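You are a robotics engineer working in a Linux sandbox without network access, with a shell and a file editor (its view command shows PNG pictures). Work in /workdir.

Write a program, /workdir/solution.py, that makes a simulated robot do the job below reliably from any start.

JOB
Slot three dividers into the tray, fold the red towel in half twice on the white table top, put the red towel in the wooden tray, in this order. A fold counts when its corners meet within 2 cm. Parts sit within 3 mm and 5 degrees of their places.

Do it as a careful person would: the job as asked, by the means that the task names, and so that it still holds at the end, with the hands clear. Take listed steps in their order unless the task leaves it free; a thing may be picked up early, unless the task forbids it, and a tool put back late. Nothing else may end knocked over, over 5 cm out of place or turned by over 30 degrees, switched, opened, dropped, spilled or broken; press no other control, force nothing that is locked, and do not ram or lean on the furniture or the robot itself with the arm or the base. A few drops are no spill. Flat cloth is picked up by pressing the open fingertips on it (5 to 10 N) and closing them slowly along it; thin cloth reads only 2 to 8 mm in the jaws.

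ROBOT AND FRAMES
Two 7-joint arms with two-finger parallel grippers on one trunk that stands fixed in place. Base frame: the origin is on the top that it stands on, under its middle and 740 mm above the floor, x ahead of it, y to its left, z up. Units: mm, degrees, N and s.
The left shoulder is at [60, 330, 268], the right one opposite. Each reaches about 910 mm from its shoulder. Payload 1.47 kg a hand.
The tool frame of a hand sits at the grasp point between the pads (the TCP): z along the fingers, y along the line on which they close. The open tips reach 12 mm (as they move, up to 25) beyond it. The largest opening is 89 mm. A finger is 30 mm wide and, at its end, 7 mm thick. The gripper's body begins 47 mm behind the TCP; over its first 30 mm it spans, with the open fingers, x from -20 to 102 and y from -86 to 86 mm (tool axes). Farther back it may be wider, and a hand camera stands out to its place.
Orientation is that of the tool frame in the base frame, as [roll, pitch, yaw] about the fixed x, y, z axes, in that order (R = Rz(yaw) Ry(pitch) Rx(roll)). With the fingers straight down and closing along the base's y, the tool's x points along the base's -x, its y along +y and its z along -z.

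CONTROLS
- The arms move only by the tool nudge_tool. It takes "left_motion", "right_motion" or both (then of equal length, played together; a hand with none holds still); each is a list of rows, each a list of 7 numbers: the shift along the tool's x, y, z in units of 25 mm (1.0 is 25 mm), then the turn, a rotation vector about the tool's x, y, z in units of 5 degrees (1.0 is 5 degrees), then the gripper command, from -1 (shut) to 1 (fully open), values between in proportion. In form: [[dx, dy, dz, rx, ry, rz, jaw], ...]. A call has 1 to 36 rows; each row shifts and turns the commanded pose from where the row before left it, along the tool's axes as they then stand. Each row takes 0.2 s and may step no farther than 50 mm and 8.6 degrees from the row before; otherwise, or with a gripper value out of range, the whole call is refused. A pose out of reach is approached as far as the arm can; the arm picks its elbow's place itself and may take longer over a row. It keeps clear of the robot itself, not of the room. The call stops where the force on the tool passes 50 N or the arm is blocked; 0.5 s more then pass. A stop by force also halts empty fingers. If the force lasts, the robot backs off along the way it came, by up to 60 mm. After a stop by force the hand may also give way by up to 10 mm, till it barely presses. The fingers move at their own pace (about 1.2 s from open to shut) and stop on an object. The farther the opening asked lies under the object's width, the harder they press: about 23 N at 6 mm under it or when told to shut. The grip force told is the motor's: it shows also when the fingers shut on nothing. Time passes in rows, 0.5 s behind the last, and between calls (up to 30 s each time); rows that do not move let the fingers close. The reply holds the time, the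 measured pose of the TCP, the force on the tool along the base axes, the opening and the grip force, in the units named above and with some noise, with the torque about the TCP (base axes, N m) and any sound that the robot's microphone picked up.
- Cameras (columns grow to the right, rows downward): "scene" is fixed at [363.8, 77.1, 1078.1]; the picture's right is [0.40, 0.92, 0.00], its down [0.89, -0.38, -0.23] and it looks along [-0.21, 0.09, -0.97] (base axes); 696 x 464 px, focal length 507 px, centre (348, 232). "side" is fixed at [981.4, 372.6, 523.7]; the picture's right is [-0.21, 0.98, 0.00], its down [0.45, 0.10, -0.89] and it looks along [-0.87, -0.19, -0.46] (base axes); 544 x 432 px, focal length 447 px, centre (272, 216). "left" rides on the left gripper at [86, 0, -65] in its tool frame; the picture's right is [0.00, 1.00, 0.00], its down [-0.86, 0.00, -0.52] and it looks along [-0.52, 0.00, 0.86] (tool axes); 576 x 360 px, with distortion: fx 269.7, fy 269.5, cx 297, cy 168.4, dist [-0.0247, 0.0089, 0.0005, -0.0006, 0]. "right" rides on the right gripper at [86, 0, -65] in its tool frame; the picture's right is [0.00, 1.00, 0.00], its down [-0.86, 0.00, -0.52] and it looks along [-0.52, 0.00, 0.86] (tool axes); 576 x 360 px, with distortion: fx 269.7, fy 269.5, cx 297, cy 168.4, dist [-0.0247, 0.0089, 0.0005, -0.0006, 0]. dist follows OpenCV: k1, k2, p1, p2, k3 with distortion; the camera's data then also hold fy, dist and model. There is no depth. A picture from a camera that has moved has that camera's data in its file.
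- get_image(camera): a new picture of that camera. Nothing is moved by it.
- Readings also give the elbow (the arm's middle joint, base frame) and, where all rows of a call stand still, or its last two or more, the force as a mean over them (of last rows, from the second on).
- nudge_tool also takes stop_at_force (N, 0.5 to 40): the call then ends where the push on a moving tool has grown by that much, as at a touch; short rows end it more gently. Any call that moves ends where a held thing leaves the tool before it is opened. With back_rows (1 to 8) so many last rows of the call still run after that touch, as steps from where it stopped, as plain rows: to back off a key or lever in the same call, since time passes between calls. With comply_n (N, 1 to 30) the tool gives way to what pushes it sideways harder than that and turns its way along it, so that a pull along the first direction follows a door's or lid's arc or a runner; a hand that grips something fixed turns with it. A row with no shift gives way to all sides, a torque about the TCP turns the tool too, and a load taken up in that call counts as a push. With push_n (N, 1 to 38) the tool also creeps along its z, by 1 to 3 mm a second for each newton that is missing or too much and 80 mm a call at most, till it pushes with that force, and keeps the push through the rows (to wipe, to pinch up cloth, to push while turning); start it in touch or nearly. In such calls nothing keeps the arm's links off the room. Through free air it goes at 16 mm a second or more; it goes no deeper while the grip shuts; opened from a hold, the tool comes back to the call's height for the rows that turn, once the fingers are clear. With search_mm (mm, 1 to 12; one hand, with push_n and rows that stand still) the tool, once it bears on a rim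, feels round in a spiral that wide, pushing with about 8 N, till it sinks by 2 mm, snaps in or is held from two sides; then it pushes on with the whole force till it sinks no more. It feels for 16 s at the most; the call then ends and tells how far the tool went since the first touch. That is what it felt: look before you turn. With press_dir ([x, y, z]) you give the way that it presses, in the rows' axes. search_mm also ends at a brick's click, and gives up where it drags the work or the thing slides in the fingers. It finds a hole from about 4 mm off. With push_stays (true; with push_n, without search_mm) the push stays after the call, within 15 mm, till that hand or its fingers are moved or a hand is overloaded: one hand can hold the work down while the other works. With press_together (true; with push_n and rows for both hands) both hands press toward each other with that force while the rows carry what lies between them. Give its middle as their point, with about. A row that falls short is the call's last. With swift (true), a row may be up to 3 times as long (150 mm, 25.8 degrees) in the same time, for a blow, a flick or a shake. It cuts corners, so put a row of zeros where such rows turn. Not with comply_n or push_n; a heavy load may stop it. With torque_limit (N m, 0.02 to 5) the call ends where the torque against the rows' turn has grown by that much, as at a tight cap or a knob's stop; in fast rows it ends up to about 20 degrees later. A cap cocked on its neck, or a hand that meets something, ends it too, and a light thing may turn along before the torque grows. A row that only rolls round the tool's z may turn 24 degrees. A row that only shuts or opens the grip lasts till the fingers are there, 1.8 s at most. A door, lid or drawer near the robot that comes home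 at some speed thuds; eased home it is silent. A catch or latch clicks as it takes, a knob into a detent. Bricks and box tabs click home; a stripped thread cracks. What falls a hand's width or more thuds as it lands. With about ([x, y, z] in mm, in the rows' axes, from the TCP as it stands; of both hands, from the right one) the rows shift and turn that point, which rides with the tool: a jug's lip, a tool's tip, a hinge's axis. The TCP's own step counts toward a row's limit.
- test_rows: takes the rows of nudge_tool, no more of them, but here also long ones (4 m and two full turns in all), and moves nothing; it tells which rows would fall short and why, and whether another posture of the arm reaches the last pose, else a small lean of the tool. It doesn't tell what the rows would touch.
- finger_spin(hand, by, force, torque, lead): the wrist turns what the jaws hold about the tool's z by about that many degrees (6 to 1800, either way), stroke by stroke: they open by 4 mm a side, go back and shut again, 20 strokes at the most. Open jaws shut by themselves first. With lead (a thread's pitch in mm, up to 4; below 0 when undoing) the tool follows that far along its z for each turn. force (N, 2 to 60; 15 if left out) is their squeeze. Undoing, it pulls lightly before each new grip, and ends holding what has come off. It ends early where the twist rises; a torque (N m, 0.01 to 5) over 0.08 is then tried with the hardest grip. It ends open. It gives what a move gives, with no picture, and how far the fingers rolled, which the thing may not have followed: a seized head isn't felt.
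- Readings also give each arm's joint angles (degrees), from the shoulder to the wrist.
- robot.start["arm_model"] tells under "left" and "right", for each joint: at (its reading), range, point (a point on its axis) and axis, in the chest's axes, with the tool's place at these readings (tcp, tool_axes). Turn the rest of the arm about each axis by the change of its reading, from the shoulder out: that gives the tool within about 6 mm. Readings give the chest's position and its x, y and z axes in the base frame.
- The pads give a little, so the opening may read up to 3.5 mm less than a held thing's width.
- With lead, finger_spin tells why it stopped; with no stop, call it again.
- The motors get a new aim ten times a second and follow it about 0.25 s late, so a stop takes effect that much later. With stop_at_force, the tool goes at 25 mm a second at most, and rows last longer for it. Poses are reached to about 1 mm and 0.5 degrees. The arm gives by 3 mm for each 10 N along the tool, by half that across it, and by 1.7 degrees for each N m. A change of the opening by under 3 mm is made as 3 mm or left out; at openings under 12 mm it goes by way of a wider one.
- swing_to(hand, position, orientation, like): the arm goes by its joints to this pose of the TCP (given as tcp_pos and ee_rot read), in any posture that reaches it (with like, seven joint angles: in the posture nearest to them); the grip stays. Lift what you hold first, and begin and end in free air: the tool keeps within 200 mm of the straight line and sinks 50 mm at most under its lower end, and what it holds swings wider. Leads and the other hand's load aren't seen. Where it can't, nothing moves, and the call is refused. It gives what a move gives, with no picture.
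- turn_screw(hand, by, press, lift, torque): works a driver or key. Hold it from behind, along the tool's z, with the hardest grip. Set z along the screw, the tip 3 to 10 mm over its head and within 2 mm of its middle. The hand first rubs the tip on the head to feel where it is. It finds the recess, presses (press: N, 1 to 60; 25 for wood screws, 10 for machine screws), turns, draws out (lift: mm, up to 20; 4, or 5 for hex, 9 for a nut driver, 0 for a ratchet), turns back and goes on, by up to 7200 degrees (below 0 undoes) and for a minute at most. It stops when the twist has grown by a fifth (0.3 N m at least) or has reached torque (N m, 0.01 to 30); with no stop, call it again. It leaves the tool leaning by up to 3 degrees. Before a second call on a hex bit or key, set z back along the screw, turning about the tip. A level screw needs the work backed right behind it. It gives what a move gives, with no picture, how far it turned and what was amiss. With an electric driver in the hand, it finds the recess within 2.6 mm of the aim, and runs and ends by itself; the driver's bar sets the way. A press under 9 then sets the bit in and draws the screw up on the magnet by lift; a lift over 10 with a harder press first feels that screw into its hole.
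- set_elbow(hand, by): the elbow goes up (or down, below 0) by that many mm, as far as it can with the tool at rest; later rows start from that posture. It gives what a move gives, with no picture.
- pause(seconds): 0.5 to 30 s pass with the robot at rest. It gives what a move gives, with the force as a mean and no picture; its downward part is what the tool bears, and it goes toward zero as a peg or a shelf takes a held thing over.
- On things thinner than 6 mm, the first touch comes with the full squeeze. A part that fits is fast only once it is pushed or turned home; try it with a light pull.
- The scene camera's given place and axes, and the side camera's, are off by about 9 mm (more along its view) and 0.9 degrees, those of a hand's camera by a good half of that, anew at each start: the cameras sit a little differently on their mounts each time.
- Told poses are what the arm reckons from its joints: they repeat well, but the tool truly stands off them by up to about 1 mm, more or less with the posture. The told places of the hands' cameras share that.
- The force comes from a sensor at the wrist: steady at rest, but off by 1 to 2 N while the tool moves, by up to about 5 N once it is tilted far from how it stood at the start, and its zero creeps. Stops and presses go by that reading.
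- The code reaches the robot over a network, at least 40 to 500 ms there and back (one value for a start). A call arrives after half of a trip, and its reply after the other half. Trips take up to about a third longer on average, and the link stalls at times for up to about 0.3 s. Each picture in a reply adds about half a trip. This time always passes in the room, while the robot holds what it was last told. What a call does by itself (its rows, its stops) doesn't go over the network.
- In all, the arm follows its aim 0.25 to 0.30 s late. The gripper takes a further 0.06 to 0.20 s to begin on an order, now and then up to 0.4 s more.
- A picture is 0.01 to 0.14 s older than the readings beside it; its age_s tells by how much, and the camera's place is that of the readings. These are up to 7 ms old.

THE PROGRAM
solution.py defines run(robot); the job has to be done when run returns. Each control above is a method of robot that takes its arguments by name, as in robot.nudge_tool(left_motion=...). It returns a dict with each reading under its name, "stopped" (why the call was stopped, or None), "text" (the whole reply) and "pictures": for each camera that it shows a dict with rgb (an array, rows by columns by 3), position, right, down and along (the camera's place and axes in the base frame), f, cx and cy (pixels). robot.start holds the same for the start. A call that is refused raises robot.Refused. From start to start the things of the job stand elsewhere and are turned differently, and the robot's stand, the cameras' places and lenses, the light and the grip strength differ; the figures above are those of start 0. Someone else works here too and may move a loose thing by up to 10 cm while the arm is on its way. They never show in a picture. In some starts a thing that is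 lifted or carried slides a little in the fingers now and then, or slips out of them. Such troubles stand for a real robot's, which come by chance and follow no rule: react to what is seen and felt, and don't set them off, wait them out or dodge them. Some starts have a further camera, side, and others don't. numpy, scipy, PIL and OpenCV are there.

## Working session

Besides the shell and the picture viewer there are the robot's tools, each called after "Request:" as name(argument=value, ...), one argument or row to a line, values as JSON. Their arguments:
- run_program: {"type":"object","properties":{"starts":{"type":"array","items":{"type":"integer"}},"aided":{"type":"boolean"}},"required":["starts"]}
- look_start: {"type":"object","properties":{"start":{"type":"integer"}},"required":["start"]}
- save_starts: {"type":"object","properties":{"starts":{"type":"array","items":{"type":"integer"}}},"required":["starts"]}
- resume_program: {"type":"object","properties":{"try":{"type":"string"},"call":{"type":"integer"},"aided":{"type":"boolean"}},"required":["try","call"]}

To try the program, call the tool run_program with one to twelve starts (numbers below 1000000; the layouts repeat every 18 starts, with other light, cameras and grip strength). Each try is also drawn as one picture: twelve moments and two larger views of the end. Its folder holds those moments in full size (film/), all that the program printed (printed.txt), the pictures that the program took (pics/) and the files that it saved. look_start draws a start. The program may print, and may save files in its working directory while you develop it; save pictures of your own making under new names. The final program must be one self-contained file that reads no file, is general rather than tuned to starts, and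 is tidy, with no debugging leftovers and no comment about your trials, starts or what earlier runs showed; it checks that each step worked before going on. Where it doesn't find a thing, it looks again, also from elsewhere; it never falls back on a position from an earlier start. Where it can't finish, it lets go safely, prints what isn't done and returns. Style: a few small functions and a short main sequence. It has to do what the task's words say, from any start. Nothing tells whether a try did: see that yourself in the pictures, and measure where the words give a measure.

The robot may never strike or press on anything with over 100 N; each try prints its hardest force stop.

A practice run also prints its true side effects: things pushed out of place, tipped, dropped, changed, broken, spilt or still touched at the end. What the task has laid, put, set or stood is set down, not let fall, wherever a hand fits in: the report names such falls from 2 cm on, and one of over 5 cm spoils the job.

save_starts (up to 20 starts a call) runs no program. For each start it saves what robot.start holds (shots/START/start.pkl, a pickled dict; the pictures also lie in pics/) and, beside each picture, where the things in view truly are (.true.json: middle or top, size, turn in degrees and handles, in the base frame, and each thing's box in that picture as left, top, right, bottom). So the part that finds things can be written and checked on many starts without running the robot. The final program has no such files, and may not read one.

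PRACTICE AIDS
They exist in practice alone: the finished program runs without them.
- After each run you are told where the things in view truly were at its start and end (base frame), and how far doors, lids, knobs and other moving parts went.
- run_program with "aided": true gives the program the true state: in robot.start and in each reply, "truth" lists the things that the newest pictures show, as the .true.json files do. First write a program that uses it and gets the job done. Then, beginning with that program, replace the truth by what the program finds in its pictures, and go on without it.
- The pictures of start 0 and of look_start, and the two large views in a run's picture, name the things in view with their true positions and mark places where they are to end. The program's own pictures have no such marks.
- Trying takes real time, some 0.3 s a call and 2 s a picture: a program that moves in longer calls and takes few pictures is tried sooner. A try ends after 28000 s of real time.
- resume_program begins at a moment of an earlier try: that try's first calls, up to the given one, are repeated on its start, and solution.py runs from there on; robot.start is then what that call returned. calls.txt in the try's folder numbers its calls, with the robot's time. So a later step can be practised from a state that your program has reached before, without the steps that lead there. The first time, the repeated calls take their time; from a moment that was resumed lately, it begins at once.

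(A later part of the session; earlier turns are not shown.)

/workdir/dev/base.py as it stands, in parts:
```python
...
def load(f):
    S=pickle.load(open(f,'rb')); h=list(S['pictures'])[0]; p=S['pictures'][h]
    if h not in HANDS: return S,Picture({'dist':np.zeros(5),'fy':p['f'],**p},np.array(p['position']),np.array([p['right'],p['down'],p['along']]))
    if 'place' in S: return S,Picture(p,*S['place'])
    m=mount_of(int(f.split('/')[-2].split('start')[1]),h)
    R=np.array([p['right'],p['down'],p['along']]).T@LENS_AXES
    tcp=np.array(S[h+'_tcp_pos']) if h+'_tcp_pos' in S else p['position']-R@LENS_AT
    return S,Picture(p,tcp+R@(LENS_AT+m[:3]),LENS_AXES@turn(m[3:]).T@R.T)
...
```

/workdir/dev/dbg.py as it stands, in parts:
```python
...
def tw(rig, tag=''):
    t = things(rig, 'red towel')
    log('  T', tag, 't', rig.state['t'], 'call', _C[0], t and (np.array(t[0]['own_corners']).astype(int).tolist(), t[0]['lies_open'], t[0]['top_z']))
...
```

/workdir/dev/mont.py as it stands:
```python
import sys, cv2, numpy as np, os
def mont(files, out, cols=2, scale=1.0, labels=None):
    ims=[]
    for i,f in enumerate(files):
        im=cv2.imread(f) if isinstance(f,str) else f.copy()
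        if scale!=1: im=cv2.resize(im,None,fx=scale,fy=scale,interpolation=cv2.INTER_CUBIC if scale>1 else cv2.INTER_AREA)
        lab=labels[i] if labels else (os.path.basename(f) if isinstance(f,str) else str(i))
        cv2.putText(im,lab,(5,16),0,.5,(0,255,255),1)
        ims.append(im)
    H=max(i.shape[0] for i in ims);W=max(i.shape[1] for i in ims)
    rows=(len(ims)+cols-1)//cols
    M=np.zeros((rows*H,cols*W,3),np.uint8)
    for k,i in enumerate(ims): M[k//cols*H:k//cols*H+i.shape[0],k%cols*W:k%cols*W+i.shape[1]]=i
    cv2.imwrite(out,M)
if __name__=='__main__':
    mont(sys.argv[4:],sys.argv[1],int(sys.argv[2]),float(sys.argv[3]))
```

```bash
cd /workdir; cat dev/tow.py
```

```text
# ---------------------------------------------------------------- handling the towel
# `side` is 1 where the tray stands on the left and -1 where it stands on the right.
MIDDLE = 150.       # of the free part of the table, toward the tray


def abreast(x, middle, span, z, splay=85.):
    return {hand: [x, middle + SIDE[hand] * span / 2, z, SIDE[hand] * splay] for hand in HANDS}


def carry(rig, waypoints, step=14.):
    """Move the hands that hold the towel through waypoints."""
    for goals in waypoints:
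        need(rig.move(goals, step) and all(map(rig.holds, goals)), 'the towel slipped or was out of reach')


def pinch(rig, spots, span, force):
    """Press open fingertips on the cloth and close them along it; `spots` gives x, y and heading for each hand."""
    def at(z):
        return {hand: [x, y, z, heading] for hand, (x, y, heading) in spots.items()}

    for hand in spots:
        rig.jaw[hand] = span
        rig.swing(hand, at(120)[hand])
    need(rig.move(at(48), 25), 'the hand did not reach the towel')
    rig.move(at(8), 4, stop_at_force=4)
    rig.grip(dict.fromkeys(spots, span), 4, push_n=force)
    if rig.grip(dict.fromkeys(spots, 0), 13, push_n=force):
        rig.grip(dict.fromkeys(spots, 0), 3, push_n=force)
    rig.move(at(48), 8)
    show(rig, 'pinched') #D
    return all(map(rig.holds, spots))


def stretch(rig, middle, span, most, height):
    """Lift the towel with both hands and part them until it is taut; gives their distance."""
    def pull():
        return (rig.read('right', 'wrist_force')[1] - rig.read('left', 'wrist_force')[1]) / 2

    carry(rig, [abreast(350, middle, span, height)], 25)
    slack = pull()
    while span < most and pull() < slack + .8:
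        span += 6
        carry(rig, [abreast(350, middle, span, height)])
    show(rig, f'taut {span}') #D
    return span - 6


def find_towel(rig, side):
    """A point well inside the towel, wherever it lies."""
    near, far = HANDS[::side]
    for hand, spot in ((near, [400, 150 * side]), (near, [330, 520 * side]), (far, [400, -250 * side])):
        rig.park(OTHER[hand])
        try:
            outline = np.float32(towel_outline(rig.look(hand, spot, 450), 12))
        except Setback:
            continue
        spots = [p for p in grid(np.arange(0, 560, 10), np.arange(-700, 700, 10)).reshape(-1, 2) if np.linalg.norm(p - SHOULDER[near]) > 210]
        return max(spots, key=lambda p: cv2.pointPolygonTest(outline, p, True))
    raise Setback('the towel is not in view')


def take_up(rig, side):
    """Get the towel into one hand, from any state."""
    near, far = HANDS[::side]
    if len(rig.holders()) == 2:
        back = max(0, min(rig.pose(hand)[0] for hand in HANDS) - 320)
        rig.move({hand: rig.pose(hand) - np.eye(6)[0] * back for hand in HANDS}, 20)
        rig.grip({far: OPEN})
    for hand in (far, near):
        rig.shift(hand, max(180, rig.pose(hand)[2]))
    if rig.holders():
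        return
    xy = find_towel(rig, side)
    heading = bearing(xy - SHOULDER[near])
    rig.park(far)
    rig.swing(near, [*xy, 130, heading])
    for z in (52, 42):
        rig.grip({near: 50})
        rig.move({near: [*xy, z, heading]}, 15)
        rig.grip({near: 0})
        show(rig, 'heap') #D
        if rig.holds(near):
            return
    need(pinch(rig, {near: [*xy, heading]}, 70, 8), 'the towel was not caught')


def hang(rig, hand, axis, twisted=0.):
    carry(rig, [{hand: [*axis, 690, bearing(axis - SHOULDER[hand]) + twisted, 20]}], 30)


def take_lowest(rig, hand, axis):
    """Take the lowest tip of the hanging towel between the pads; gives its height, or None."""
    def view(heading, height):
        rig.swing(hand, [*(axis + 170 * unit(heading)), height, heading, -60])
        return rig.picture(hand)

    headings = SIDE[hand] * np.array([97, 76, 55])
    pic = view(headings[1], 360)
    rays = hanging_tips(pic)
    if not len(rays):
        return None
    height = pic.position[2] + rays[0, 2] / np.linalg.norm(rays[0, :2]) * np.linalg.norm(axis - pic.position[:2])
    for twisted in (65, -65, None):
        found = lowest_tip([view(heading, np.clip(height + 75, 260, 500)) for heading in headings], axis)
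        log('lowest', found) #D
        if found:
            tip, widths = found[0], np.where(found[0][0] + 340 * unit(headings)[0] < 570, found[1], 99)
            if min(widths) < (33 if twisted == 65 else 48):
                break
        if twisted:
            hang(rig, OTHER[hand], axis, twisted * SIDE[hand])
            rig.call('pause', seconds=3.)
    if not found:
        return None
    heading = headings[np.argmin(widths)]
    rig.move({hand: [*(tip[:2] + 90 * unit(heading)), tip[2] + 10, heading, -90]})
    rig.move({hand: [*(tip[:2] + 5 * unit(heading)), tip[2] + 10, heading, -90]}, 25)
    rig.grip({hand: 0})
    rig.shift(hand, tip[2] + 40, 20)
    show(rig, 'air') #D
    return tip[2] if rig.holds(hand) else None


def take_diagonal(rig, side):
    """Pass the towel from hand to hand by its lowest tip until two opposite corners are held."""
    axis = np.array([310, 70 * side])
    for _ in range(7):
        need(rig.holders(), 'the towel slipped')
        holder = rig.holders()[0]
        helper = OTHER[holder]
        rig.grip({helper: OPEN})
        rig.park(helper)
        rig.shift(holder, max(250, rig.pose(holder)[2]))
        hang(rig, holder, axis)
        height = take_lowest(rig, helper, axis)
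        if height is None:
            continue
        length = 690 - height
        log('length', length) #D
        if length > 495:
            return
        rig.move(abreast(340, axis[1], length - 20, 450), 30)
        rig.move({holder: [340, axis[1] + SIDE[holder] * .35 * length, 450 - .3 * length, 85 * SIDE[holder]],
                  helper: [340, axis[1] - SIDE[holder] * .35 * length, 450 + .3 * length, 85 * SIDE[helper]]}, 30)
        if rig.holds(helper):
            rig.grip({holder: OPEN})
    raise Setback('two opposite corners were not caught')


def free_corner(rig, hand):
    """The tip that lies farthest out on the table beside a hand that holds the towel's diagonal, or None."""
    x, y = rig.pose(hand)[:2]
    near = [tip for tip, _ in tips(towel_outline(rig.picture(hand))) if tip[0] > x + 40 and 110 < abs(tip[1] - y) < 265]
    return max(near, key=lambda tip: tip[0], default=None)


def take_edge(rig, side):
    """From the diagonal, lay a third corner out and take it, so that a short edge is held; gives each hand's corner."""
    middle = 140 * side
    span = stretch(rig, middle, 490, 545, 400)
    carry(rig, [abreast(x, middle, span, z) for x, z in ((545, 295), (300, 165), (260, 125))], 16)
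    spots = {hand: spot for hand in HANDS if (spot := free_corner(rig, hand)) is not None}
    log('spots', spots) #D
    need(spots, 'no third corner lay free')
    keeper = max(spots, key=lambda hand: spots[hand][0])
    taker, spot = OTHER[keeper], spots[keeper]
    rig.move({taker: [215 + 45 * side * SIDE[taker], middle + SIDE[taker] * 175, 70, 85 * SIDE[taker]]}, 20)
    rig.grip({taker: 45})
    rig.shift(taker, 170)
    for opening, force, flaw in ((40, 7, 1.3), (46, 9, 1.7), (52, 10, 1.7)):
        corner = corner_near(rig.look(taker, spot + [10, 0], 240, 0, 15), spot, taker)
        log('corner', corner) #D
        need(corner.flaw < flaw, 'no third corner lay free')
        spot, heading = corner.point, corner.inward + 180 + 45 * SIDE[taker]
        inset = np.array([20, 10 + opening / 2]) + .7 * max(0, corner.gap - 5)
        if pinch(rig, {taker: [*(spot + quadrant(heading) @ (inset * [-1, SIDE[taker]])), heading]}, opening, force):
            return {taker: corner.name, keeper: corner.name ^ 1}
    raise Setback('the third corner was not caught')


def let_go(rig, middle):
    rig.grip(dict.fromkeys(HANDS, 60))
    rig.move(abreast(280, middle, 420, 260, 45))


def lay_out(rig, middle):
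    """Lay the towel, held by a short edge, flat on the table by drawing it backward."""
    carry(rig, [abreast(350, middle, 200, 200, 70)], 20)
    span = stretch(rig, middle, 240, 318, 480)
    need(span < 312, 'a long edge was taken for a short one')
    carry(rig, [abreast(555, middle, span, 455)])
    rig.call('pause', seconds=2.)
    carry(rig, [abreast(x, middle, span, z, 80) for x, z in ((335, 325), (270, 210), (190, 80))])
    let_go(rig, middle)


def front_end(rig, hand, middle):
    """How far ahead the laid towel reaches; a part that hangs over the table's edge is seen at 45 degrees, as if flat."""
    def front(pic):
        outline = towel_outline(pic)
        return outline[np.abs(outline[:, 1] - middle) < 60, 0].max(initial=0)

    pic = rig.look(hand, [530, middle], 300, 0, 10)
    x = front(pic)
    beyond = pick(pic.colour[0], pic.project(lifted(grid([x + 20], middle + np.arange(-60, 60, 10)), 0)))
    log('front', x, np.median(beyond)) #D
    return front(rig.look(hand, [x + 155, middle], 115, 0, -25)) if np.median(beyond) < -.4 and x < 470 else x


def first_fold(rig, side, names):
    """Pinch the middles of both long edges, lift the towel so that its halves hang together, and lay it down."""
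    near, far = HANDS[::side]
    middle, spots = MIDDLE * side, {}
    rig.park(far)
    centre = front_end(rig, near, middle) - LONG / 2
    rig.swing(near, abreast(280, middle, 420, 260, 45)[near])
    for hand in (near, far):
        guess, outward = np.array([centre, middle + SIDE[hand] * SHORT / 2]), 90 * SIDE[hand]
        found = stripe_at_edge(rig.look(hand, guess + 30 * unit(outward), 240, outward, 15), guess, outward)
        need(found, 'the towel did not lie flat')
        point, outward = found
        spots[hand], centre = [*(point - 22 * unit(outward) + [4 if names[hand] > 1 else -4, 0]), outward], point[0]
    need(pinch(rig, spots, 46, 8), 'the long edges were not caught')
    span = stretch(rig, middle, 265, 300, 270)
    carry(rig, [abreast(515, middle, span, 250)])
    rig.call('pause', seconds=2.)
    truth(rig, 'double') #D
    carry(rig, [abreast(x, middle, span, z) for x, z in ((295, 130), (220, 40))])
    let_go(rig, middle)


def second_fold(rig, side):
    """Fold the doubled towel across in the same way; its open corner ends up ahead and toward the tray."""
    near, far = HANDS[::side]
    rig.park(far)
    centre, heading, size, filled = rectangle(towel_outline(rig.look(near, [400, MIDDLE * side], 340, 0, 8), 3))
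    log('rect', centre, heading, size, filled) #D
    need(np.all(np.abs(size - [LONG / 2, SHORT + 5]) < [11, 18]) and filled > .95, 'the first fold was not true')
    span = size[0] - 20
    inner = centre - (size[0] / 2 - 12) * unit(heading)
    need(pinch(rig, {near: [*inner, heading + 180], far: [*(inner + span * unit(heading)), heading]}, OPEN, 8), 'the fold was not caught')

    def at(y, z, roll=0):
        return {near: [208, y * side, z, 180, 0, -roll * side], far: [208 + span, y * side, z, 0, 0, roll * side]}

    carry(rig, [at(MIDDLE, 210), at(195, 205)], 12)
    rig.call('pause', seconds=2.)
    truth(rig, 'fourfold') #D
    carry(rig, [at(195, 175), at(95, 118, 10), at(30, 42, 25)], 10)
    rig.grip(dict.fromkeys(HANDS, 40), 4)
    rig.move(at(15, 110, 25), 12)
    rig.move(at(30, 220), 25)
    rig.park(far)


def touch(rig, hand, xy, heading):
    """Set the shut fingertips down lightly; gives the height of the TCP."""
    rig.swing(hand, [*xy, 100, heading])
    rig.grip({hand: 0})
    rig.move({hand: [*xy, 48, heading]}, 25)
    rig.move({hand: [*xy, 18, heading]}, 2.5, stop_at_force=2)
    show(rig, 'touch %.1f' % rig.pose(hand)[2]) #D
    return rig.pose(hand)[2]


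def push_flush(rig, hand, corner, ways, short):
    """Push the layers flush at a corner, first across the towel and then along it."""
    z = None
    for way, other, depth in ((ways[:, 1], ways[:, 0], max(short[1], 0) + 16), (ways[:, 0], ways[:, 1], max(short[0], 0) + 10)):
        azimuth = bearing(corner - SHOULDER[hand])
        heading, start = azimuth + wrap(bearing(other) - azimuth, 180), corner + 15 * way - 13 * other
        z = z or touch(rig, hand, start, heading) + .4
        for out, up, step in ((0, 25, 25), (0, 0, 6), (-8 - depth, 0, 4), (0, 1, 6), (0, 25, 25)):
            rig.move({hand: [*(start + out * way), z + up, heading]}, step)
        corner = corner - (depth - 5) * way
        truth(rig, 'pushed') #D


def rub_out(rig, hand, corner, ways, short):
    """Draw a top layer that falls short toward the corner, with hardly any pressure."""
    start, heading = corner - ways @ (short + 32), bearing(ways[:, 0])
    z = touch(rig, hand, start, heading) + 1.2
    rig.move({hand: [*start, z, heading]})
    rig.move({hand: [*(start + ways @ np.clip(2 * short - 5, 0, [12, 26])), z, heading]}, 4)
    rig.shift(hand, 70)


def square_up(rig, hand, corner, ways, name, floor):
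    """Work the four corners together; those that lie hidden are met by the pushing finger, the others are seen."""
    flush = False
    for rounds in range(9):
        corner, short = corner_stack(rig.look(hand, corner + [10, 0], 240, 0, 15), ways, name, floor + 4)
        log('stack', corner, short) #D
        gap = np.linalg.norm(np.maximum(short, 0))
        if flush and gap < 10 + rounds * .8:
            return
        need(gap < 36, 'the corners of the fold lay apart')
        flush = gap < 9 or rounds % 3 == 2
        (push_flush if flush else rub_out)(rig, hand, corner, ways, short)
    raise Setback('the corners of the fold lay apart')


def fold_towel(rig, side):
    """Fold the towel twice on the table; gives the names of the corners that lie on top and at the bottom."""
    near, far = HANDS[::side]
    take_up(rig, side)
    take_diagonal(rig, side)
    names = take_edge(rig, side)
    lay_out(rig, MIDDLE * side)
    first_fold(rig, side, names)
    second_fold(rig, side)
    square_up(rig, near, np.array([410, 150 * side]), np.diag([1., side]), 3 - names[near], 0)
    return 3 - names[near], 3 - names[far]


def stow_towel(rig, side, place, name):
    """Take the folded towel by its crease, sweep it over the tray's rim so that it trails flat, and lay it at `place`."""
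    hand = HANDS[::side][0]
    centre, heading, size, _ = rectangle(towel_outline(rig.look(hand, [390, 90 * side], 300), 5))
    log('packet', centre, heading, size) #D
    spot = centre - (size[1] / 2 - 28) * unit(heading + 90 * side)
    need(pinch(rig, {hand: [*spot, heading]}, 72, 5), 'the folded towel was not caught')

    def at(across, z, roll):
        return {hand: [place[0], place[1] + across * side, z, 0, 0, -roll * side]}

    carry(rig, [{hand: [spot[0], spot[1] + 70 * side, 150, 0]}, {hand: [320, 250 * side, 230, 0]}, {hand: [290, 480 * side, 230, 0]}], 12)
    truth(rig, 'hanging') #D
    carry(rig, [at(-95, 215, 30), at(-110, 170, 30), at(-20, 115, 30), at(45, 85, 30), at(72, 52, 25)], 9)
    truth(rig, 'laid') #D
    rig.grip({hand: 36}, 4)
    rig.move(at(85, 120, 25), 10)
    square_up(rig, hand, place + [107, -50 * side], np.diag([1., -side]), name, 6)
```

```bash
cd /workdir; cat dev/tv.py dev/dbg.py dev/x8.py
```

```text
# ---------------------------------------------------------------- seeing the towel
LONG, SHORT, CHECK = 430., 320., 45.
MARGINS = ((39, 29), (39, 19), (29, 19), (29, 29))    # per corner: first stripe along its long and its short edge
Corner = namedtuple('Corner', 'point inward name flaw gap')


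def lifted(xy, z):
    return np.concatenate([xy, np.full(np.shape(xy)[:-1] + (1,), z)], -1)


def grid(xs, ys):
    return np.stack(np.meshgrid(xs, ys, indexing='ij'), -1).astype(float)


def redness(pic, xy, z=2.):
    _, red, yellow = pic.colour
    return pick(red - yellow * .8, pic.project(lifted(xy, z)))


def towel_outline(pic, z=2.):
    """The towel's outline at height z, a point every millimetre."""
    xy = grid(np.arange(-100, 650, 1.), np.arange(-760, 760, 1.))
    mask = (redness(pic, xy, z) > .42).astype(np.uint8)
    mask = cv2.morphologyEx(mask, cv2.MORPH_OPEN, np.ones((3, 3)))
    mask = cv2.morphologyEx(mask, cv2.MORPH_CLOSE, cv2.getStructuringElement(cv2.MORPH_ELLIPSE, (23, 23)))
    contours = [c for c in cv2.findContours(mask, cv2.RETR_EXTERNAL, cv2.CHAIN_APPROX_NONE)[0] if cv2.contourArea(c) > 900]
    need(contours, 'the towel is not in view')
    contour = max(contours, key=cv2.contourArea)[:, 0]
    points = gaussian_filter1d(xy[contour[:, 1], contour[:, 0]], 1., axis=0, mode='wrap')
    way = np.r_[0, np.cumsum(np.linalg.norm(np.diff(points, axis=0), axis=1))]
    points = np.stack([np.interp(np.arange(way[-1]), way, c) for c in points.T], 1)
    return points[::int(np.sign(cv2.contourArea(points.astype(np.float32), True)))]


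def tips(outline, arm=30):
    """The outline's sharp convex points, each with the bearing that leads inward."""
    behind, ahead = np.roll(outline, arm, 0) - outline, np.roll(outline, -arm, 0) - outline
    angle = (bearing(behind.T) - bearing(ahead.T)) % 360
    sharp = (angle == minimum_filter1d(angle, arm + 5, mode='wrap')) & (angle < 135)
    return zip(outline[sharp], (bearing(ahead.T) + angle / 2)[sharp])


def plaid(s, first):
    """Redness at distance s inside an edge whose first stripe lies at `first`."""
    return (.25 + .75 * np.clip((np.abs(wrap(s - first, CHECK)) - 5.2) / 4 + .5, 0, 1)) * np.clip(s / 3 + .5, 0, 1)


def corner_near(pic, spot, hand):
    """The tip of the outline near a spot that best matches one of the towel's corners; `flaw` is under 1 for a true one."""
    s, wide = np.arange(-14, 72., 2), np.arange(-52, 86., 2)
    mask = np.float32((s[:, None] + s > 30) | (np.minimum(s[:, None], s) < -2))
    kinds = [(name, np.float32(np.outer(*[plaid(s, first) for first in margins[::SIDE[hand]]]))) for name, margins in enumerate(MARGINS)]
    outline, found = towel_outline(pic), [Corner(spot, 0, 0, np.inf, 0)]
    for tip, inward in tips(outline):
        for angle in inward + np.arange(-26, 27, 2) if np.linalg.norm(tip - spot) < 70 else ():
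            ways = quadrant(angle - 45).T
            patch = np.nan_to_num(redness(pic, tip + grid(wide, wide) @ ways), nan=.6)
            patch = np.float32(np.clip(patch / max(.5, np.percentile(patch[30:, 30:], 80)), 0, 1))
            power = cv2.matchTemplate(patch ** 2, mask, cv2.TM_CCORR)
            for name, pattern in kinds:
                errors = power - 2 * cv2.matchTemplate(patch, pattern * mask, cv2.TM_CCORR) + np.sum(pattern ** 2 * mask)
                error, _, at, _ = cv2.minMaxLoc(errors)
                point = tip + (2 * np.array(at[::-1]) + wide[0] - s[0]) @ ways
                found.append(Corner(point, wrap(angle), name, np.sqrt(max(error, 0) / mask.sum()) / .15,
                                    np.linalg.norm(outline - point, axis=1).min()))
    return min(found, key=lambda corner: corner.flaw)


def red_mask(pic):
    """The largest red patch of a picture, with its pale stripes filled in."""
    _, red, yellow = pic.colour
    red = cv2.medianBlur(red - 1.2 * np.maximum(yellow, 0), 3)
    mask = cv2.morphologyEx(np.uint8(red > .13), cv2.MORPH_CLOSE, cv2.getStructuringElement(cv2.MORPH_ELLIPSE, (11, 11)))
    labels = cv2.connectedComponents(mask)[1]
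    sizes = np.bincount(labels[red > .45], minlength=1)
    sizes[0] = 200
    return (labels == sizes.argmax()) & (mask > 0)


def hanging_tips(pic):
    """Rays to the lowest points of the towel, lowest first, in a picture that is upside down."""
    mask = red_mask(pic)
    rows = gaussian_filter1d(np.where(mask.any(0), mask.argmax(0), 360.), .7) + 1e-6 * np.arange(mask.shape[1])
    columns = np.flatnonzero((rows == minimum_filter1d(rows, 25)) & mask.any(0))
    pixels = sorted(((u, mask[:, u].argmax()) for u in columns), key=lambda pixel: pixel[1])[:4]
    return pic.rays(pixels) if pixels else []


def lowest_tip(pics, axis):
    """The lowest tip of a towel that hangs about an upright axis, and how wide it looks in each picture; or None."""
    points = [meeting([pic.position for pic in pics], rays) for rays in product(*map(hanging_tips, pics))]
    points = [(tip[2] + 5 * miss, tip) for tip, miss in points if miss < 12 and np.linalg.norm(tip[:2] - axis) < 140]
    if not points:
        return None
    tip = min(points, key=lambda point: point[0])[1]
    across = np.arange(-45, 46.)[:, None]
    return tip, [np.nansum(pick(np.float32(red_mask(pic)), pic.project(tip + [0, 0, 25] + across * pic.axes[0]))) for pic in pics]


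def stripe_place(profile, s):
    """Where a profile of redness, sampled at the places s, has its pale stripes; and how clear they are."""
    wave = np.mean((np.mean(profile) - profile) * np.exp(2j * np.pi * s / CHECK)) / np.mean(profile)
    return np.angle(wave) / 2 / np.pi * CHECK, abs(wave)


def stripe_at_edge(pic, guess, outward):
    """Where the stripe nearest to `guess` meets the towel's edge, and the bearing out of that edge; or None."""
    way = (towel_outline(pic) - guess) @ quadrant(outward)
    near = (np.abs(way[:, 1]) < 40) & (np.abs(way[:, 0]) < 70)
    if near.sum() < 50:
        return None
    slope, offset = np.polyfit(way[near, 1], way[near, 0], 1)
    point, outward = guess + offset * unit(outward), outward - np.degrees(np.arctan(slope))
    s = np.arange(-CHECK, CHECK)
    place, clear = stripe_place(redness(pic, point + grid(np.arange(-40, -5, 3), s) @ quadrant(outward).T).mean(0), s)
    log('stripe', guess, point, outward, place, clear) #D
    return (point + place * unit(outward + 90), outward) if clear > .12 else None


def rectangle(outline):
    """Middle, heading and size of the smallest rectangle round an outline, and the share of it that is filled."""
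    heading = wrap(cv2.minAreaRect(np.float32(outline))[2], 90)
    low, high = np.percentile(outline @ quadrant(heading), [8, 92], axis=0)
    return quadrant(heading) @ (low + high) / 2, heading, high - low, cv2.contourArea(np.float32(outline)) / np.prod(high - low)


def corner_stack(pic, ways, name, z):
    """The folded towel's outer corner toward two ways (columns), and how far short of it corner `name` lies on top."""
    way = towel_outline(pic, z) @ ways
    tip = way[way.sum(1).argmax()]
    edges = way[np.linalg.norm(way - tip, axis=1) < 35].max(0)
    s = np.arange(CHECK) + 14
    patch = redness(pic, (edges - grid(s, s)) @ ways.T, z)
    return ways @ edges, np.array([stripe_place(patch.mean(1 - i), s - MARGINS[name][i] - 14)[0] + 14 for i in (0, 1)])


import pickle, json, time, sys
np.set_printoptions(precision=1, suppress=True, linewidth=200)
_LOG = open('log.txt', 'w'); _N = [0]; _C = [0]
np.set_printoptions(legacy='1.25')
def log(*a): print(*a, file=_LOG, flush=True)
def things(rig, name): return [t for t in getattr(rig, 'truth', []) if t['name'] == name]
def tw(rig, tag=''):
    t = things(rig, 'red towel')
    log('  T', tag, 't', rig.state['t'], 'call', _C[0], t and (np.array(t[0]['own_corners']).astype(int).tolist(), t[0]['lies_open'], t[0]['top_z']))
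_picture = Rig.picture
def _saved(rig, hand, tag=None):
    pic = _picture(rig, hand); _N[0] += 1
    f = sys._getframe(1)
    while f.f_code.co_name in ('look', 'view', 'survey', '<dictcomp>', '<listcomp>'): f = f.f_back
    tag = tag or f.f_code.co_name.replace('_', '')
    pickle.dump({**rig.state, 'pictures': {hand: pic.data}, 'truth': getattr(rig, 'truth', []), 'place': (pic.position, pic.axes)}, open(f'snap_{_N[0]:03d}_{hand}_{tag}.pkl', 'wb'))
    tw(rig, f'#{_N[0]} {tag}')
    return pic
Rig.picture = _saved
def show(rig, tag=''):
    log('  S', tag, 't', rig.state['t'], 'call', _C[0], *[f"| {h[0]} {rig.pose(h).round().astype(int)} F{rig.state[h+'_wrist_force']} w{rig.state[h+'_gripper_width']}" for h in HANDS], (rig.state['stopped'] or '')[:60])
def resumed(robot):
    g = Rig(robot); start = int(__import__('os').getcwd().split('start')[-1])
    S0 = pickle.load(open(f'/workdir/shots/{start}/start.pkl', 'rb'))
    robot.start['arm_model'] = S0['arm_model']
    g.mount = {h: find_mount([S0['pictures'][h]])[0] for h in HANDS}
    g.jaw = {h: (0 if g.read(h, 'grasp_force') > 5 else float(g.read(h, 'gripper_width'))) for h in HANDS}
    return g
_call = Rig.call
def _logged(self, name, **args):
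    _C[0] += 1
    r = _call(self, name, **args)
    if 'truth' in r: self.truth = r['truth']
    for h in HANDS:
        if h + '_elbow' in r and r[h + '_elbow'][0] < -160: log('ELBOW', name, h, r[h + '_elbow'], [int(v) for v in r[h + '_joint angles']])
    if r.get('stopped') and 'as was asked' not in r['stopped']: log('STOP', r.get('t'), r['stopped'][:150])
    for line in r.get('text', '').split('\n'):
        if ('short' in line or 'out of reach' in line) and name != 'get_image': log('SHORT', r.get('t'), line[:200])
    return r
Rig.call = _logged
def truth(g, tag):
    r = g.call('get_image', camera='scene'); _N[0] += 1
    pickle.dump({**g.state, **r}, open(f'snap_{_N[0]:03d}_scene_{tag}.pkl', 'wb'))
    tw(g, f'#{_N[0]} {tag}'); t = things(g, 'red towel')
    return np.array(t[0]['own_corners']) if t else None
def guarded(f):
    def run(robot):
        try: f(robot)
        except Exception:
            import traceback; log(traceback.format_exc()[-1500:]); print('crashed')
    return run
START = int(__import__('os').getcwd().split('start')[-1]) if 'start' in __import__('os').getcwd() else -1
def variant():
    n = json.load(open('/workdir/dev/var.json')); json.dump(n + 1, open('/workdir/dev/var.json', 'w')); log('VARIANT', n)
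    return n
@guarded
def run(robot):
    rig = Rig(robot); rig.truth = robot.start['truth']
    side = (1 if START % 18 in (0, 3, 8, 9, 10, 13, 17) else -1)
    place = np.array([267, 550.]) if side > 0 else np.array([117, -600. if START % 18 == 16 else -550.])
    for hand in sorted(HANDS, key=lambda h: -SIDE[h] * rig.pose(h)[1]):
        rig.park(hand); rig.picture(hand, 'park')
    for attempt in range(3):
        log('ATTEMPT', attempt, rig.state['t'])
        try:
            top, bottom = fold_towel(rig, side); log('FOLDED', top, bottom); truth(rig, 'folded')
        except Setback as e:
            log('SETBACK', e); truth(rig, 'setback'); continue
        try:
            stow_towel(rig, side, place, bottom); log('STOWED')
        except Setback as e:
            log('SETBACK', e)
        break
    truth(rig, 'end')
```

```bash
cd /workdir; cat dev/base.py dev/ov.py dev/oc.py dev/sv.py dev/lg.py; ls runs | tail -30; cat shots/0/pics/*scene*.true.json | head -c 3500
```

```text
import sys,pickle,glob,time,os
sys.path.insert(0,'/workdir/dev')
exec(''.join(open(f'/workdir/dev/{n}.py').read() for n in ('lib1','cam','tv')))
from mont import mont
np.set_printoptions(precision=1,suppress=True,linewidth=200)
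_M={}
def mount_of(st,h):
    if (st,h) not in _M: _M[st,h]=find_mount([pickle.load(open(f'/workdir/shots/{st}/start.pkl','rb'))['pictures'][h]])[0]
    return _M[st,h]
def load(f):
    S=pickle.load(open(f,'rb')); h=list(S['pictures'])[0]; p=S['pictures'][h]
    if h not in HANDS: return S,Picture({'dist':np.zeros(5),'fy':p['f'],**p},np.array(p['position']),np.array([p['right'],p['down'],p['along']]))
    if 'place' in S: return S,Picture(p,*S['place'])
    m=mount_of(int(f.split('/')[-2].split('start')[1]),h)
    R=np.array([p['right'],p['down'],p['along']]).T@LENS_AXES
    tcp=np.array(S[h+'_tcp_pos']) if h+'_tcp_pos' in S else p['position']-R@LENS_AT
    return S,Picture(p,tcp+R@(LENS_AT+m[:3]),LENS_AXES@turn(m[3:]).T@R.T)
def own(S):
    T=[t for t in S.get('truth',[]) if t['name']=='red towel']
    return np.array(T[0]['own_corners']) if T else None
def ortho(pic,c,S,res=1.,z=2.,ang=0):
    s=np.arange(-S/2,S/2,res); g=grid(s,s)@turn([0,0,ang])[:2,:2].T
    uv=pic.project(lifted(g+c[:2],z)).astype(np.float32); rgb=pic.data['rgb']
    return np.clip(cv2.remap(np.ascontiguousarray(rgb[:,:,::-1]),uv[...,0],uv[...,1],cv2.INTER_LINEAR)*(210/np.percentile(rgb,90)),0,255).astype(np.uint8)
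def files(runs,pats):
    return [f for r in runs.split(',') for d in sorted(glob.glob('/workdir/runs/'+r)) for f in sorted(glob.glob(d+'/snap_*')) if any(p in f.split('/')[-1] for p in pats.split(','))]
# ortho views: ov.py runs cols pats size res [cx]
exec(open('/workdir/dev/base.py').read())
cols=int(sys.argv[2]); S=int(sys.argv[4]) if len(sys.argv)>4 else 600; res=float(sys.argv[5]) if len(sys.argv)>5 else 2.
ims=[];labs=[]
for f in files(sys.argv[1],sys.argv[3]):
    s,pic=load(f); C=own(s); o=towel_outline(pic)
    c=(o.min(0)+o.max(0))/2 if o is not None else np.array([300,0.])
    im=ortho(pic,c,S,res)
    if C is not None:
        for i,q in enumerate(pic.hit(pic.project(C),2)):
            u,v=((q[:2]-c+S/2)/res).astype(int)[::-1].tolist()
            cv2.circle(im,(u,v),2,(0,255,0),-1); cv2.putText(im,str(i),(u+5,v),0,.5,(255,0,0),1)
    ims.append(im); labs.append(f.split('/')[-2].split('_start')[1]+' '+f.split('/')[-1][5:-4].replace('left','L').replace('right','R')+' @%d,%d'%(c[0],c[1]))
mont(ims,'/workdir/view/a.png',cols,1,labs)
# close ortho views round the true corners: oc.py runs cols pats size res z
exec(open('/workdir/dev/base.py').read())
cols=int(sys.argv[2]); S=int(sys.argv[4]); res=float(sys.argv[5]); z=float(sys.argv[6]) if len(sys.argv)>6 else 5
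ims=[];labs=[]
for f in files(sys.argv[1],sys.argv[3]):
    s,pic=load(f); C=own(s); c=np.median(C[:,:2],0); c=c+np.sign(np.array([t for t in s['truth'] if t['name']=='red towel'][0]['centre'][:2])-c)*S*.25
    im=ortho(pic,c,S,res,z)
    for i,q in enumerate(pic.hit(pic.project(C),z)):
        u,v=((q[:2]-c+S/2)/res).astype(int)[::-1].tolist()
        cv2.circle(im,(u,v),2,(0,255,0),-1); cv2.putText(im,str(i),(u+5,v),0,.5,(255,0,0),1)
    ims.append(im); labs.append(f.split('/')[-2].replace('_start','/')+' '+f.split('/')[-1][5:8])
mont(ims,'/workdir/view/a.png',cols,1,labs)
# raw snaps: sv.py runs cols pats scale
exec(open('/workdir/dev/base.py').read())
cols=int(sys.argv[2]); sc=float(sys.argv[4]) if len(sys.argv)>4 else 1
ims=[];labs=[]
for f in files(sys.argv[1],sys.argv[3]):
    s,pic=load(f); C=own(s); im=pic.data['rgb'][:,:,::-1]; k=sc*(.78 if 'scene' in f else 1)
    im=cv2.resize(np.clip(im*(200/np.percentile(im,90)),0,255).astype(np.uint8),None,fx=k,fy=k,interpolation=cv2.INTER_AREA)
    if C is not None:
        for i,(u,v) in enumerate((pic.project(C)*k).clip(-999,2999).astype(int).tolist()):
            cv2.circle(im,(u,v),2,(0,255,0),-1); cv2.putText(im,str(i),(u+5,v),0,.5,(255,0,0),1)
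    ims.append(im); labs.append(f.split('/')[-2].split('_start')[1]+' '+f.split('/')[-1][5:-4])
mont(ims,'/workdir/view/a.png',cols,1,labs)
# compact log: lg.py runs regex-to-keep
import sys,glob,re
for d in [d for r in sys.argv[1].split(',') for d in sorted(glob.glob('/workdir/runs/'+r))]:
    out=[]
    for l in open(d+'/log.txt'):
        if not re.search(sys.argv[2],l): continue
        l=re.sub(r'F\[[^]]*\]|array|np\.\w+|\.0\b','',l); l=re.sub(r'(\d\d\.\d)\d+',r'\1',l); l=re.sub(r',? +',' ',l).strip()
        out.append(l[:int(sys.argv[3]) if len(sys.argv)>3 else 140])
    print('---',d.split('/')[-1]); print('\n'.join(out))
034_start8
035_start8
036_start12
037_start0
037_start1
037_start13
037_start2
037_start3
037_start5
037_start7
037_start8
038_start8
039_start10
040_start8
041_start8
042_start8
043_start8
044_start8
045_start8
046_start8
047_start8
048_start8
049_start8
050_start8
051_start8
052_start8
053_start11
053_start12
053_start17
053_start3
{"time_s": 0.0, "things": [{"name": "tray divider", "centre": [280.0, -180.0, 30.0], "size": [198.0, 6.0, 48.0], "yaw": 178.0, "tilt": 0, "foot_top_z": [6.0, 54.0], "box": [195, 314, 235, 409]}, {"name": "tray divider", "centre": [281.0, -140.0, 30.0], "size": [198.0, 6.0, 48.0], "yaw": 178.0, "tilt": 0, "foot_top_z": [6.0, 54.0], "box": [213, 306, 249, 396]}, {"name": "tray divider", "centre": [282.0, -100.0, 30.0], "size": [198.0, 6.0, 48.0], "yaw": 178.0, "tilt": 0, "foot_top_z": [6.0, 54.0], "box": [232, 299, 261, 369]}, {"name": "red towel", "centre": [234.0, 113.0, 22.0], "corners": [[70.0, 68.0, 1.0], [234.0, -25.0, 17.0], [349.0, 187.0, 27.0], [249.0, 229.0, 1.0]], "top_z": 71.0, "own_corners": [[336.0, 174.0, 1.0], [249.0, 229.0, 1.0], [83.0, 60.0, 1.0], [291.0, 15.0, 1.0]], "lies_open": 0.28, "box": [272,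 223, 398, 325]}, {"name": "white table top", "top": [100.0, 200.0, 0.0], "size": [1280.0, 680.0], "yaw": 90.0}, {"name": "wooden tray", "top": [274.0, 550.0, 6.0], "size": [200.0, 255.0], "yaw": 90.0}, {"name": "wooden tray", "centre": [222.0, 550.0, 20.0], "size": [216.0, 376.0, 40.0], "yaw": 90.0, "tilt": 0, "foot_top_z": [0.0, 40.0], "box": [432, 115, 596, 294]}, {"name": "slotted block", "centre": [281.0, -140.0, 11.0], "size": [80.0, 120.0, 22.0], "yaw": 178.0, "tilt": 0, "foot_top_z": [0.0, 22.0], "box": [201, 323, 269, 383]}]}
```

View /workdir/start0/pics/000_scene.png

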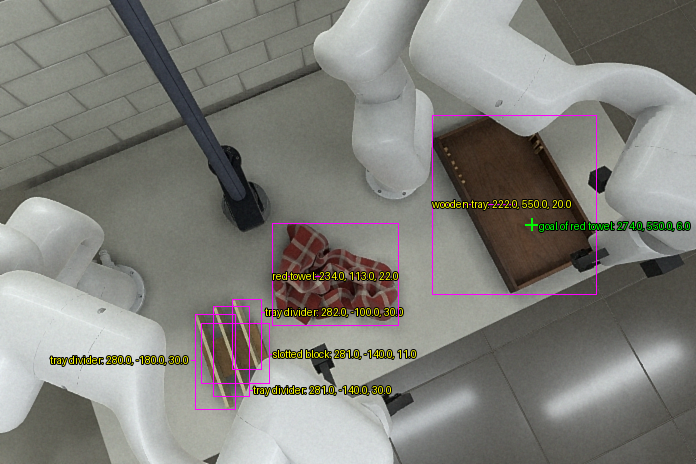

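```bash
cd /workdir; python3 - <<'E'
import json,glob
for s in range(18):
    T={}
    for f in sorted(glob.glob(f'shots/{s}/pics/*.true.json')):
        for t in json.load(open(f))['things']:
            if 'centre' in t: T[(t['name'],tuple(t['centre']))]=t
    b=[t for k,t in T.items() if k[0]=='slotted block']; tr=[t for k,t in T.items() if k[0]=='wooden tray']; tw=[t for k,t in T.items() if k[0]=='red towel']
    print(s,'block',b and (b[0]['centre'][:2],b[0]['yaw']),'tray',tr and (tr[0]['centre'][:2],tr[0]['yaw']),'towel',tw and tw[0]['centre'][:2], [k[1][:2] for k in T if k[0]=='tray divider'], len(glob.glob(f'shots/{s}/pics/*.png')))
E
cat dev/e10.py dev/t7.py dev/t4.py; ls runs | head -80 | tr '\n' ' '
```

```text
0 block ([281.0, -140.0], 178.0) tray ([222.0, 550.0], 90.0) towel [234.0, 113.0] [(280.0, -180.0), (281.0, -140.0), (282.0, -100.0)] 4
1 block ([242.0, 169.0], -15.0) tray ([178.0, -550.0], -90.0) towel [175.0, -136.0] [(252.0, 208.0), (242.0, 169.0), (232.0, 130.0)] 4
2 block [] tray ([178.0, -550.0], -90.0) towel [188.0, -98.0] [(136.0, 160.0), (151.0, 123.0), (167.0, 86.0)] 4
3 block ([267.0, -220.0], 168.0) tray ([222.0, 550.0], 90.0) towel [214.0, 59.0] [(258.0, -259.0), (267.0, -220.0), (275.0, -181.0)] 4
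4 block ([159.0, 138.0], -3.0) tray ([178.0, -550.0], -90.0) towel [282.0, -118.0] [(161.0, 178.0), (159.0, 138.0), (157.0, 98.0)] 4
5 block ([175.0, 145.0], 5.0) tray ([178.0, -550.0], -90.0) towel [281.0, -111.0] [(172.0, 185.0), (175.0, 145.0), (179.0, 105.0)] 4
6 block [] tray ([178.0, -550.0], -90.0) towel [271.0, -126.0] [(153.0, 223.0), (167.0, 185.0), (182.0, 148.0)] 4
7 block [] tray ([178.0, -550.0], -90.0) towel [226.0, -143.0] [(302.0, 274.0), (279.0, 242.0), (256.0, 209.0)] 4
8 block ([284.0, -126.0], 145.0) tray ([222.0, 550.0], 90.0) towel [210.0, 162.0] [(262.0, -159.0), (284.0, -126.0), (307.0, -93.0)] 4
9 block ([308.0, -110.0], 160.0) tray ([222.0, 550.0], 90.0) towel [235.0, 147.0] [(294.0, -148.0), (308.0, -110.0), (322.0, -72.0)] 4
10 block ([301.0, -112.0], 173.0) tray ([222.0, 550.0], 90.0) towel [234.0, 74.0] [(296.0, -152.0), (301.0, -112.0), (306.0, -72.0)] 4
11 block ([226.0, 186.0], -19.0) tray ([178.0, -550.0], -90.0) towel [187.0, -97.0] [(240.0, 224.0), (226.0, 186.0), (213.0, 148.0)] 4
12 block ([248.0, 214.0], -23.0) tray ([178.0, -550.0], -90.0) towel [256.0, -124.0] [(264.0, 251.0), (248.0, 214.0), (233.0, 177.0)] 4
13 block ([315.0, -139.0], -177.0) tray ([222.0, 550.0], 90.0) towel [181.0, 156.0] [(318.0, -179.0), (315.0, -139.0), (313.0, -99.0)] 4
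14 block [] tray ([178.0, -550.0], -90.0) towel [225.0, -77.0] [(76.0, 220.0), (92.0, 183.0), (107.0, 146.0)] 4
15 block [] tray ([178.0, -550.0], -90.0) towel [183.0, -121.0] [(133.0, 173.0), (148.0, 136.0), (163.0, 99.0)] 4
16 block ([184.0, 96.0], -27.0) tray ([178.0, -600.0], -90.0) towel [237.0, -160.0] [(202.0, 131.0), (184.0, 96.0), (166.0, 60.0)] 4
17 block ([312.0, -229.0], 165.0) tray ([222.0, 550.0], 90.0) towel [182.0, 146.0] [(301.0, -268.0), (312.0, -229.0), (322.0, -191.0)] 4
def run(robot):
    g = Rig(robot)
    sg = np.sign([t for t in things(g, 'wooden tray') if 'centre' in t][0]['centre'][1])
    near, far = HANDS if sg > 0 else HANDS[::-1]
    other = lambda h: HANDS[h == 'left']
    side = {'left': 1, 'right': -1}
    for h in HANDS: park(g, h)
    def truth(tag):
        snap(g, 'scene', tag); tw(g, tag); return np.array(things(g, 'red towel')[0]['own_corners'])
    def look(hand, spot, tag, height=430):
        g.grip({hand: OPEN}); g.swing(hand, g.view_pose(hand, spot, height, 0, 25))
        pic = snap(g, hand, tag); tw(g, tag)
        o = towel_outline(pic); C = np.array(things(g, 'red towel')[0]['own_corners']); vis = {}
        S = sil_corners(o)
        for p, inward, ang in S:
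            j = np.linalg.norm(C[:, :2] - p, axis=1).argmin()
            if np.linalg.norm(C[j, :2] - p) < 17 and C[j, 2] < 8 and 70 < ang < 110: vis[j] = (C[j, :2], inward)
        log('visible', vis)
        return o, S, vis
    def reach(h, p): return 225 < np.linalg.norm(p - SHOULDER[h]) < 700 and np.linalg.norm(p - SHOULDER[other(h)]) > 190 and np.linalg.norm(p) > 150
    def away(h):
        g.swing(h, [*(SHOULDER[h] + 380 * unit(25 * side[h])), 380, 25 * side[h], 0])
    def hang_and_lay(h, tag):
        p = g.pose(h); p[2] = 300; g.move({h: p}, step=30)
        a = np.array([330, sg * (10 if h == near else 330.)]); d = np.array([0, side[h]])
        hd = heading_for(h, a, 90)
        g.move({h: [*a, 560, hd, 0]}, step=25, arc=True); g.call('pause', seconds=2.5); show(g, 'hang')
        C = truth(tag + 'hang'); top = 560 - C[:, 2].min()
        g.move({h: [*a, top + 5, hd, 0]}, step=20)
        path = [np.r_[a + d * s, top + 5 - np.interp(s, [0, 110, 400], [0, 30, 300]), hd, 0] for s in np.arange(15, 401, 15)]
        g.follow({h: path}); show(g, 'laid')
        return a + d * 200
    o, S, vis = look(far, [230, sg * 120], 'heap')
    park(g, far)
    opts = [(1000, j, h, p, i) for j, (p, i) in vis.items() for h in HANDS if reach(h, p + 22 * unit(i))]
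    opts += [(np.linalg.norm(p - o.mean(0)), None, h, p, i) for p, i, _ in S for h in HANDS if reach(h, p + 22 * unit(i))]
    _, held, P, p, i = max(opts, key=lambda t: t[0] + (t[2] == near))
    log('first', held, P)
    pinch(g, P, p + 25 * unit(i), i)
    for k in range(3):
        Q = other(P); away(Q)
        spot = hang_and_lay(P, f'l{k}')
        o, S, vis = look(Q, spot, f'laid{k}', 400)
        opts = [(1000 + (held is not None and (j - held) % 2), j, p, i) for j, (p, i) in vis.items() if reach(Q, p + 22 * unit(i))]
        opts += [(-p[1] * side[P], None, p, i) for p, i, _ in S if reach(Q, p + 22 * unit(i))]
        _, j, p, i = max(opts, key=lambda t: t[0])
        log('second', j)
        w = pinch(g, Q, p + 25 * unit(i), i)
        if w < .8: return
        if held is not None and j is not None: break
        q = g.pose(P); q[2] = 120; g.move({P: q}); release(g, P)
        P, held = Q, j
    else: return
    mid = sg * 190.
    def both(x, half, z, **o):
        return g.move({h: [x, mid + half * side[h], z, heading_for(h, np.array([330, mid + half * side[h]]), 0), 0] for h in HANDS}, **o)
    q = g.pose(Q); q[2] = 200; g.move({Q: q}, step=25)
    both(400, 120, 440, step=25); show(g, 'up')
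    both(400, 270, 440, step=5, stop_at_force=2.5); show(g, 'stretched'); C = truth('two')
    half = abs(g.pose('left')[1] - g.pose('right')[1]) / 2 - 6; log('span', held, j, 2 * half + 12)
    x0, x1 = (200, 560) if sg < 0 else (260, 440)
    both(x0 + 60, half, 440, step=20); g.call('pause', seconds=2); C = truth('two')
    top = 440 - C[:, 2].min()
    both(x0 + 60, half, top + 5, step=20)
    both(x0 + 160, half, top - 30, step=15)
    both(x1, half, 40, step=15); show(g, 'down')
    for h in HANDS: release(g, h)
    park(g, near)
    look(far, [(x0 + x1) / 2, sg * 190], 'end', 480)
exec(open('/workdir/dev/t6.py').read().split('def model')[0])
R=[]
for v in V:
    run,f,S,h,m,c=v; pic=mk(S,h,m); row=[]
    for a,b in (([-188,-108],[-188,108]),([188,108],[188,-108]),([-188,108],[188,108]),([188,-108],[-188,-108])):
        seg=np.array([[[*a,20.],[*b,20.]]]); E=along(seg,4)+c; u,w=pic.project(E); n=normals(u,w)
        out=np.r_[np.array(a)+b,0]/np.linalg.norm(np.array(a)+b)
        if (pic.project(E[0]+out)-u)[5]@n[5]<0: n=-n
        if (pic.position-E[0,0])@out>0: row.append(np.nan); continue
        U,sl=steepest(pic.gray,u,n,2.5); ok=sl>6
        row.append(np.median((pic.hit(U[ok],40)-E[0][ok])@out) if ok.sum()>10 else np.nan)
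    R.append(row)
R=np.array(R)
for k in ('survey','_tray','slot0'):
    for h in HANDS:
        sel=[k in v[1] and v[3]==h for v in V]; print(k,h,np.nanmean(R[sel],0),np.nanstd(R[sel],0),'len',R[sel][:,:2].sum(1),'wid',R[sel][:,2:].sum(1))
import sys,pickle,glob,time
exec(open('/workdir/dev/lib1.py').read()+open('/workdir/dev/cam.py').read())
np.set_printoptions(precision=2,suppress=True,linewidth=200)
def mk(S,h,m):
    p=S['pictures'][h]; R=np.array([p['right'],p['down'],p['along']]).T@LENS_AXES
    tcp=np.array(S[h+'_tcp_pos']) if h+'_tcp_pos' in S else p['position']-R@LENS_AT
    return Picture(p,tcp+R@(LENS_AT+m[:3]),LENS_AXES@turn(m[3:]).T@R.T)
if __name__=='__main__':
  for run in sorted(glob.glob('runs/00[67]_*')):
    st=int(run.split('start')[1]); S0=pickle.load(open(f'shots/{st}/start.pkl','rb'))
    fs=sorted(glob.glob(run+'/snap_*')); M={}
    T=[t for f in fs for t in pickle.load(open(f,'rb')).get('truth',[]) if t['name']=='wooden tray' and 'centre' in t][0]
    h='left' if T['centre'][1]>0 else 'right'
    t=time.time(); m,share=find_mount([S0['pictures'][h],pickle.load(open([f for f in fs if h+'_survey' in f][0],'rb'))['pictures'][h]])
    out=[]
    for f in fs:
        if h not in f or not any(k in f for k in ('survey','_tray','slot0','done')): continue
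        S=pickle.load(open(f,'rb')); pic=mk(S,h,m); T=([t for t in S['truth'] if t['name']=='wooden tray' and 'centre' in t]+[T])[0]
        q0=np.r_[T['centre'][:2],wrap(T['yaw']-90,180)]
        E=along(box_outline(pic,np.r_[q0[:2],20],turn([0,0,q0[2]]),[376,216,40]),4)
        q,sh=fit_edges([(pic.gray,lambda q: pic.project(np.r_[q[:2],20]+E@turn([0,0,q[2]]).T))],q0,(8,4,2),0,5)
        out.append(f"{f.split('_')[-1][:-4]} {q-q0} {sh:.2f}")
    print(run[5:],m,round(share,2),round(time.time()-t,1),*out)
002_start0 003_start7 004_start12 004_start5 004_start7 005_start3 006_start0 006_start1 006_start10 006_start13 006_start16 006_start17 006_start2 006_start3 006_start4 006_start6 006_start8 006_start9 007_start0 007_start1 007_start13 007_start14 007_start16 007_start17 007_start2 007_start3 007_start7 007_start8 008_start14 009_start14 010_start1 010_start12 010_start13 010_start17 010_start4 010_start6 011_start4 012_start1 012_start12 012_start13 012_start16 012_start3 012_start4 012_start6 012_start9 013_start16 014_start16 015_start16 016_start16 017_start16 018_start16 019_start0 019_start1 019_start12 019_start16 019_start3 019_start4 019_start6 019_start9 020_start16 021_start16 022_start16 023_start16 024_start16 025_start0 025_start1 025_start12 025_start16 025_start3 025_start4 025_start6 025_start9 026_start0 026_start1 026_start4 026_start9 027_start0 027_start1 027_start3 027_start4 
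```

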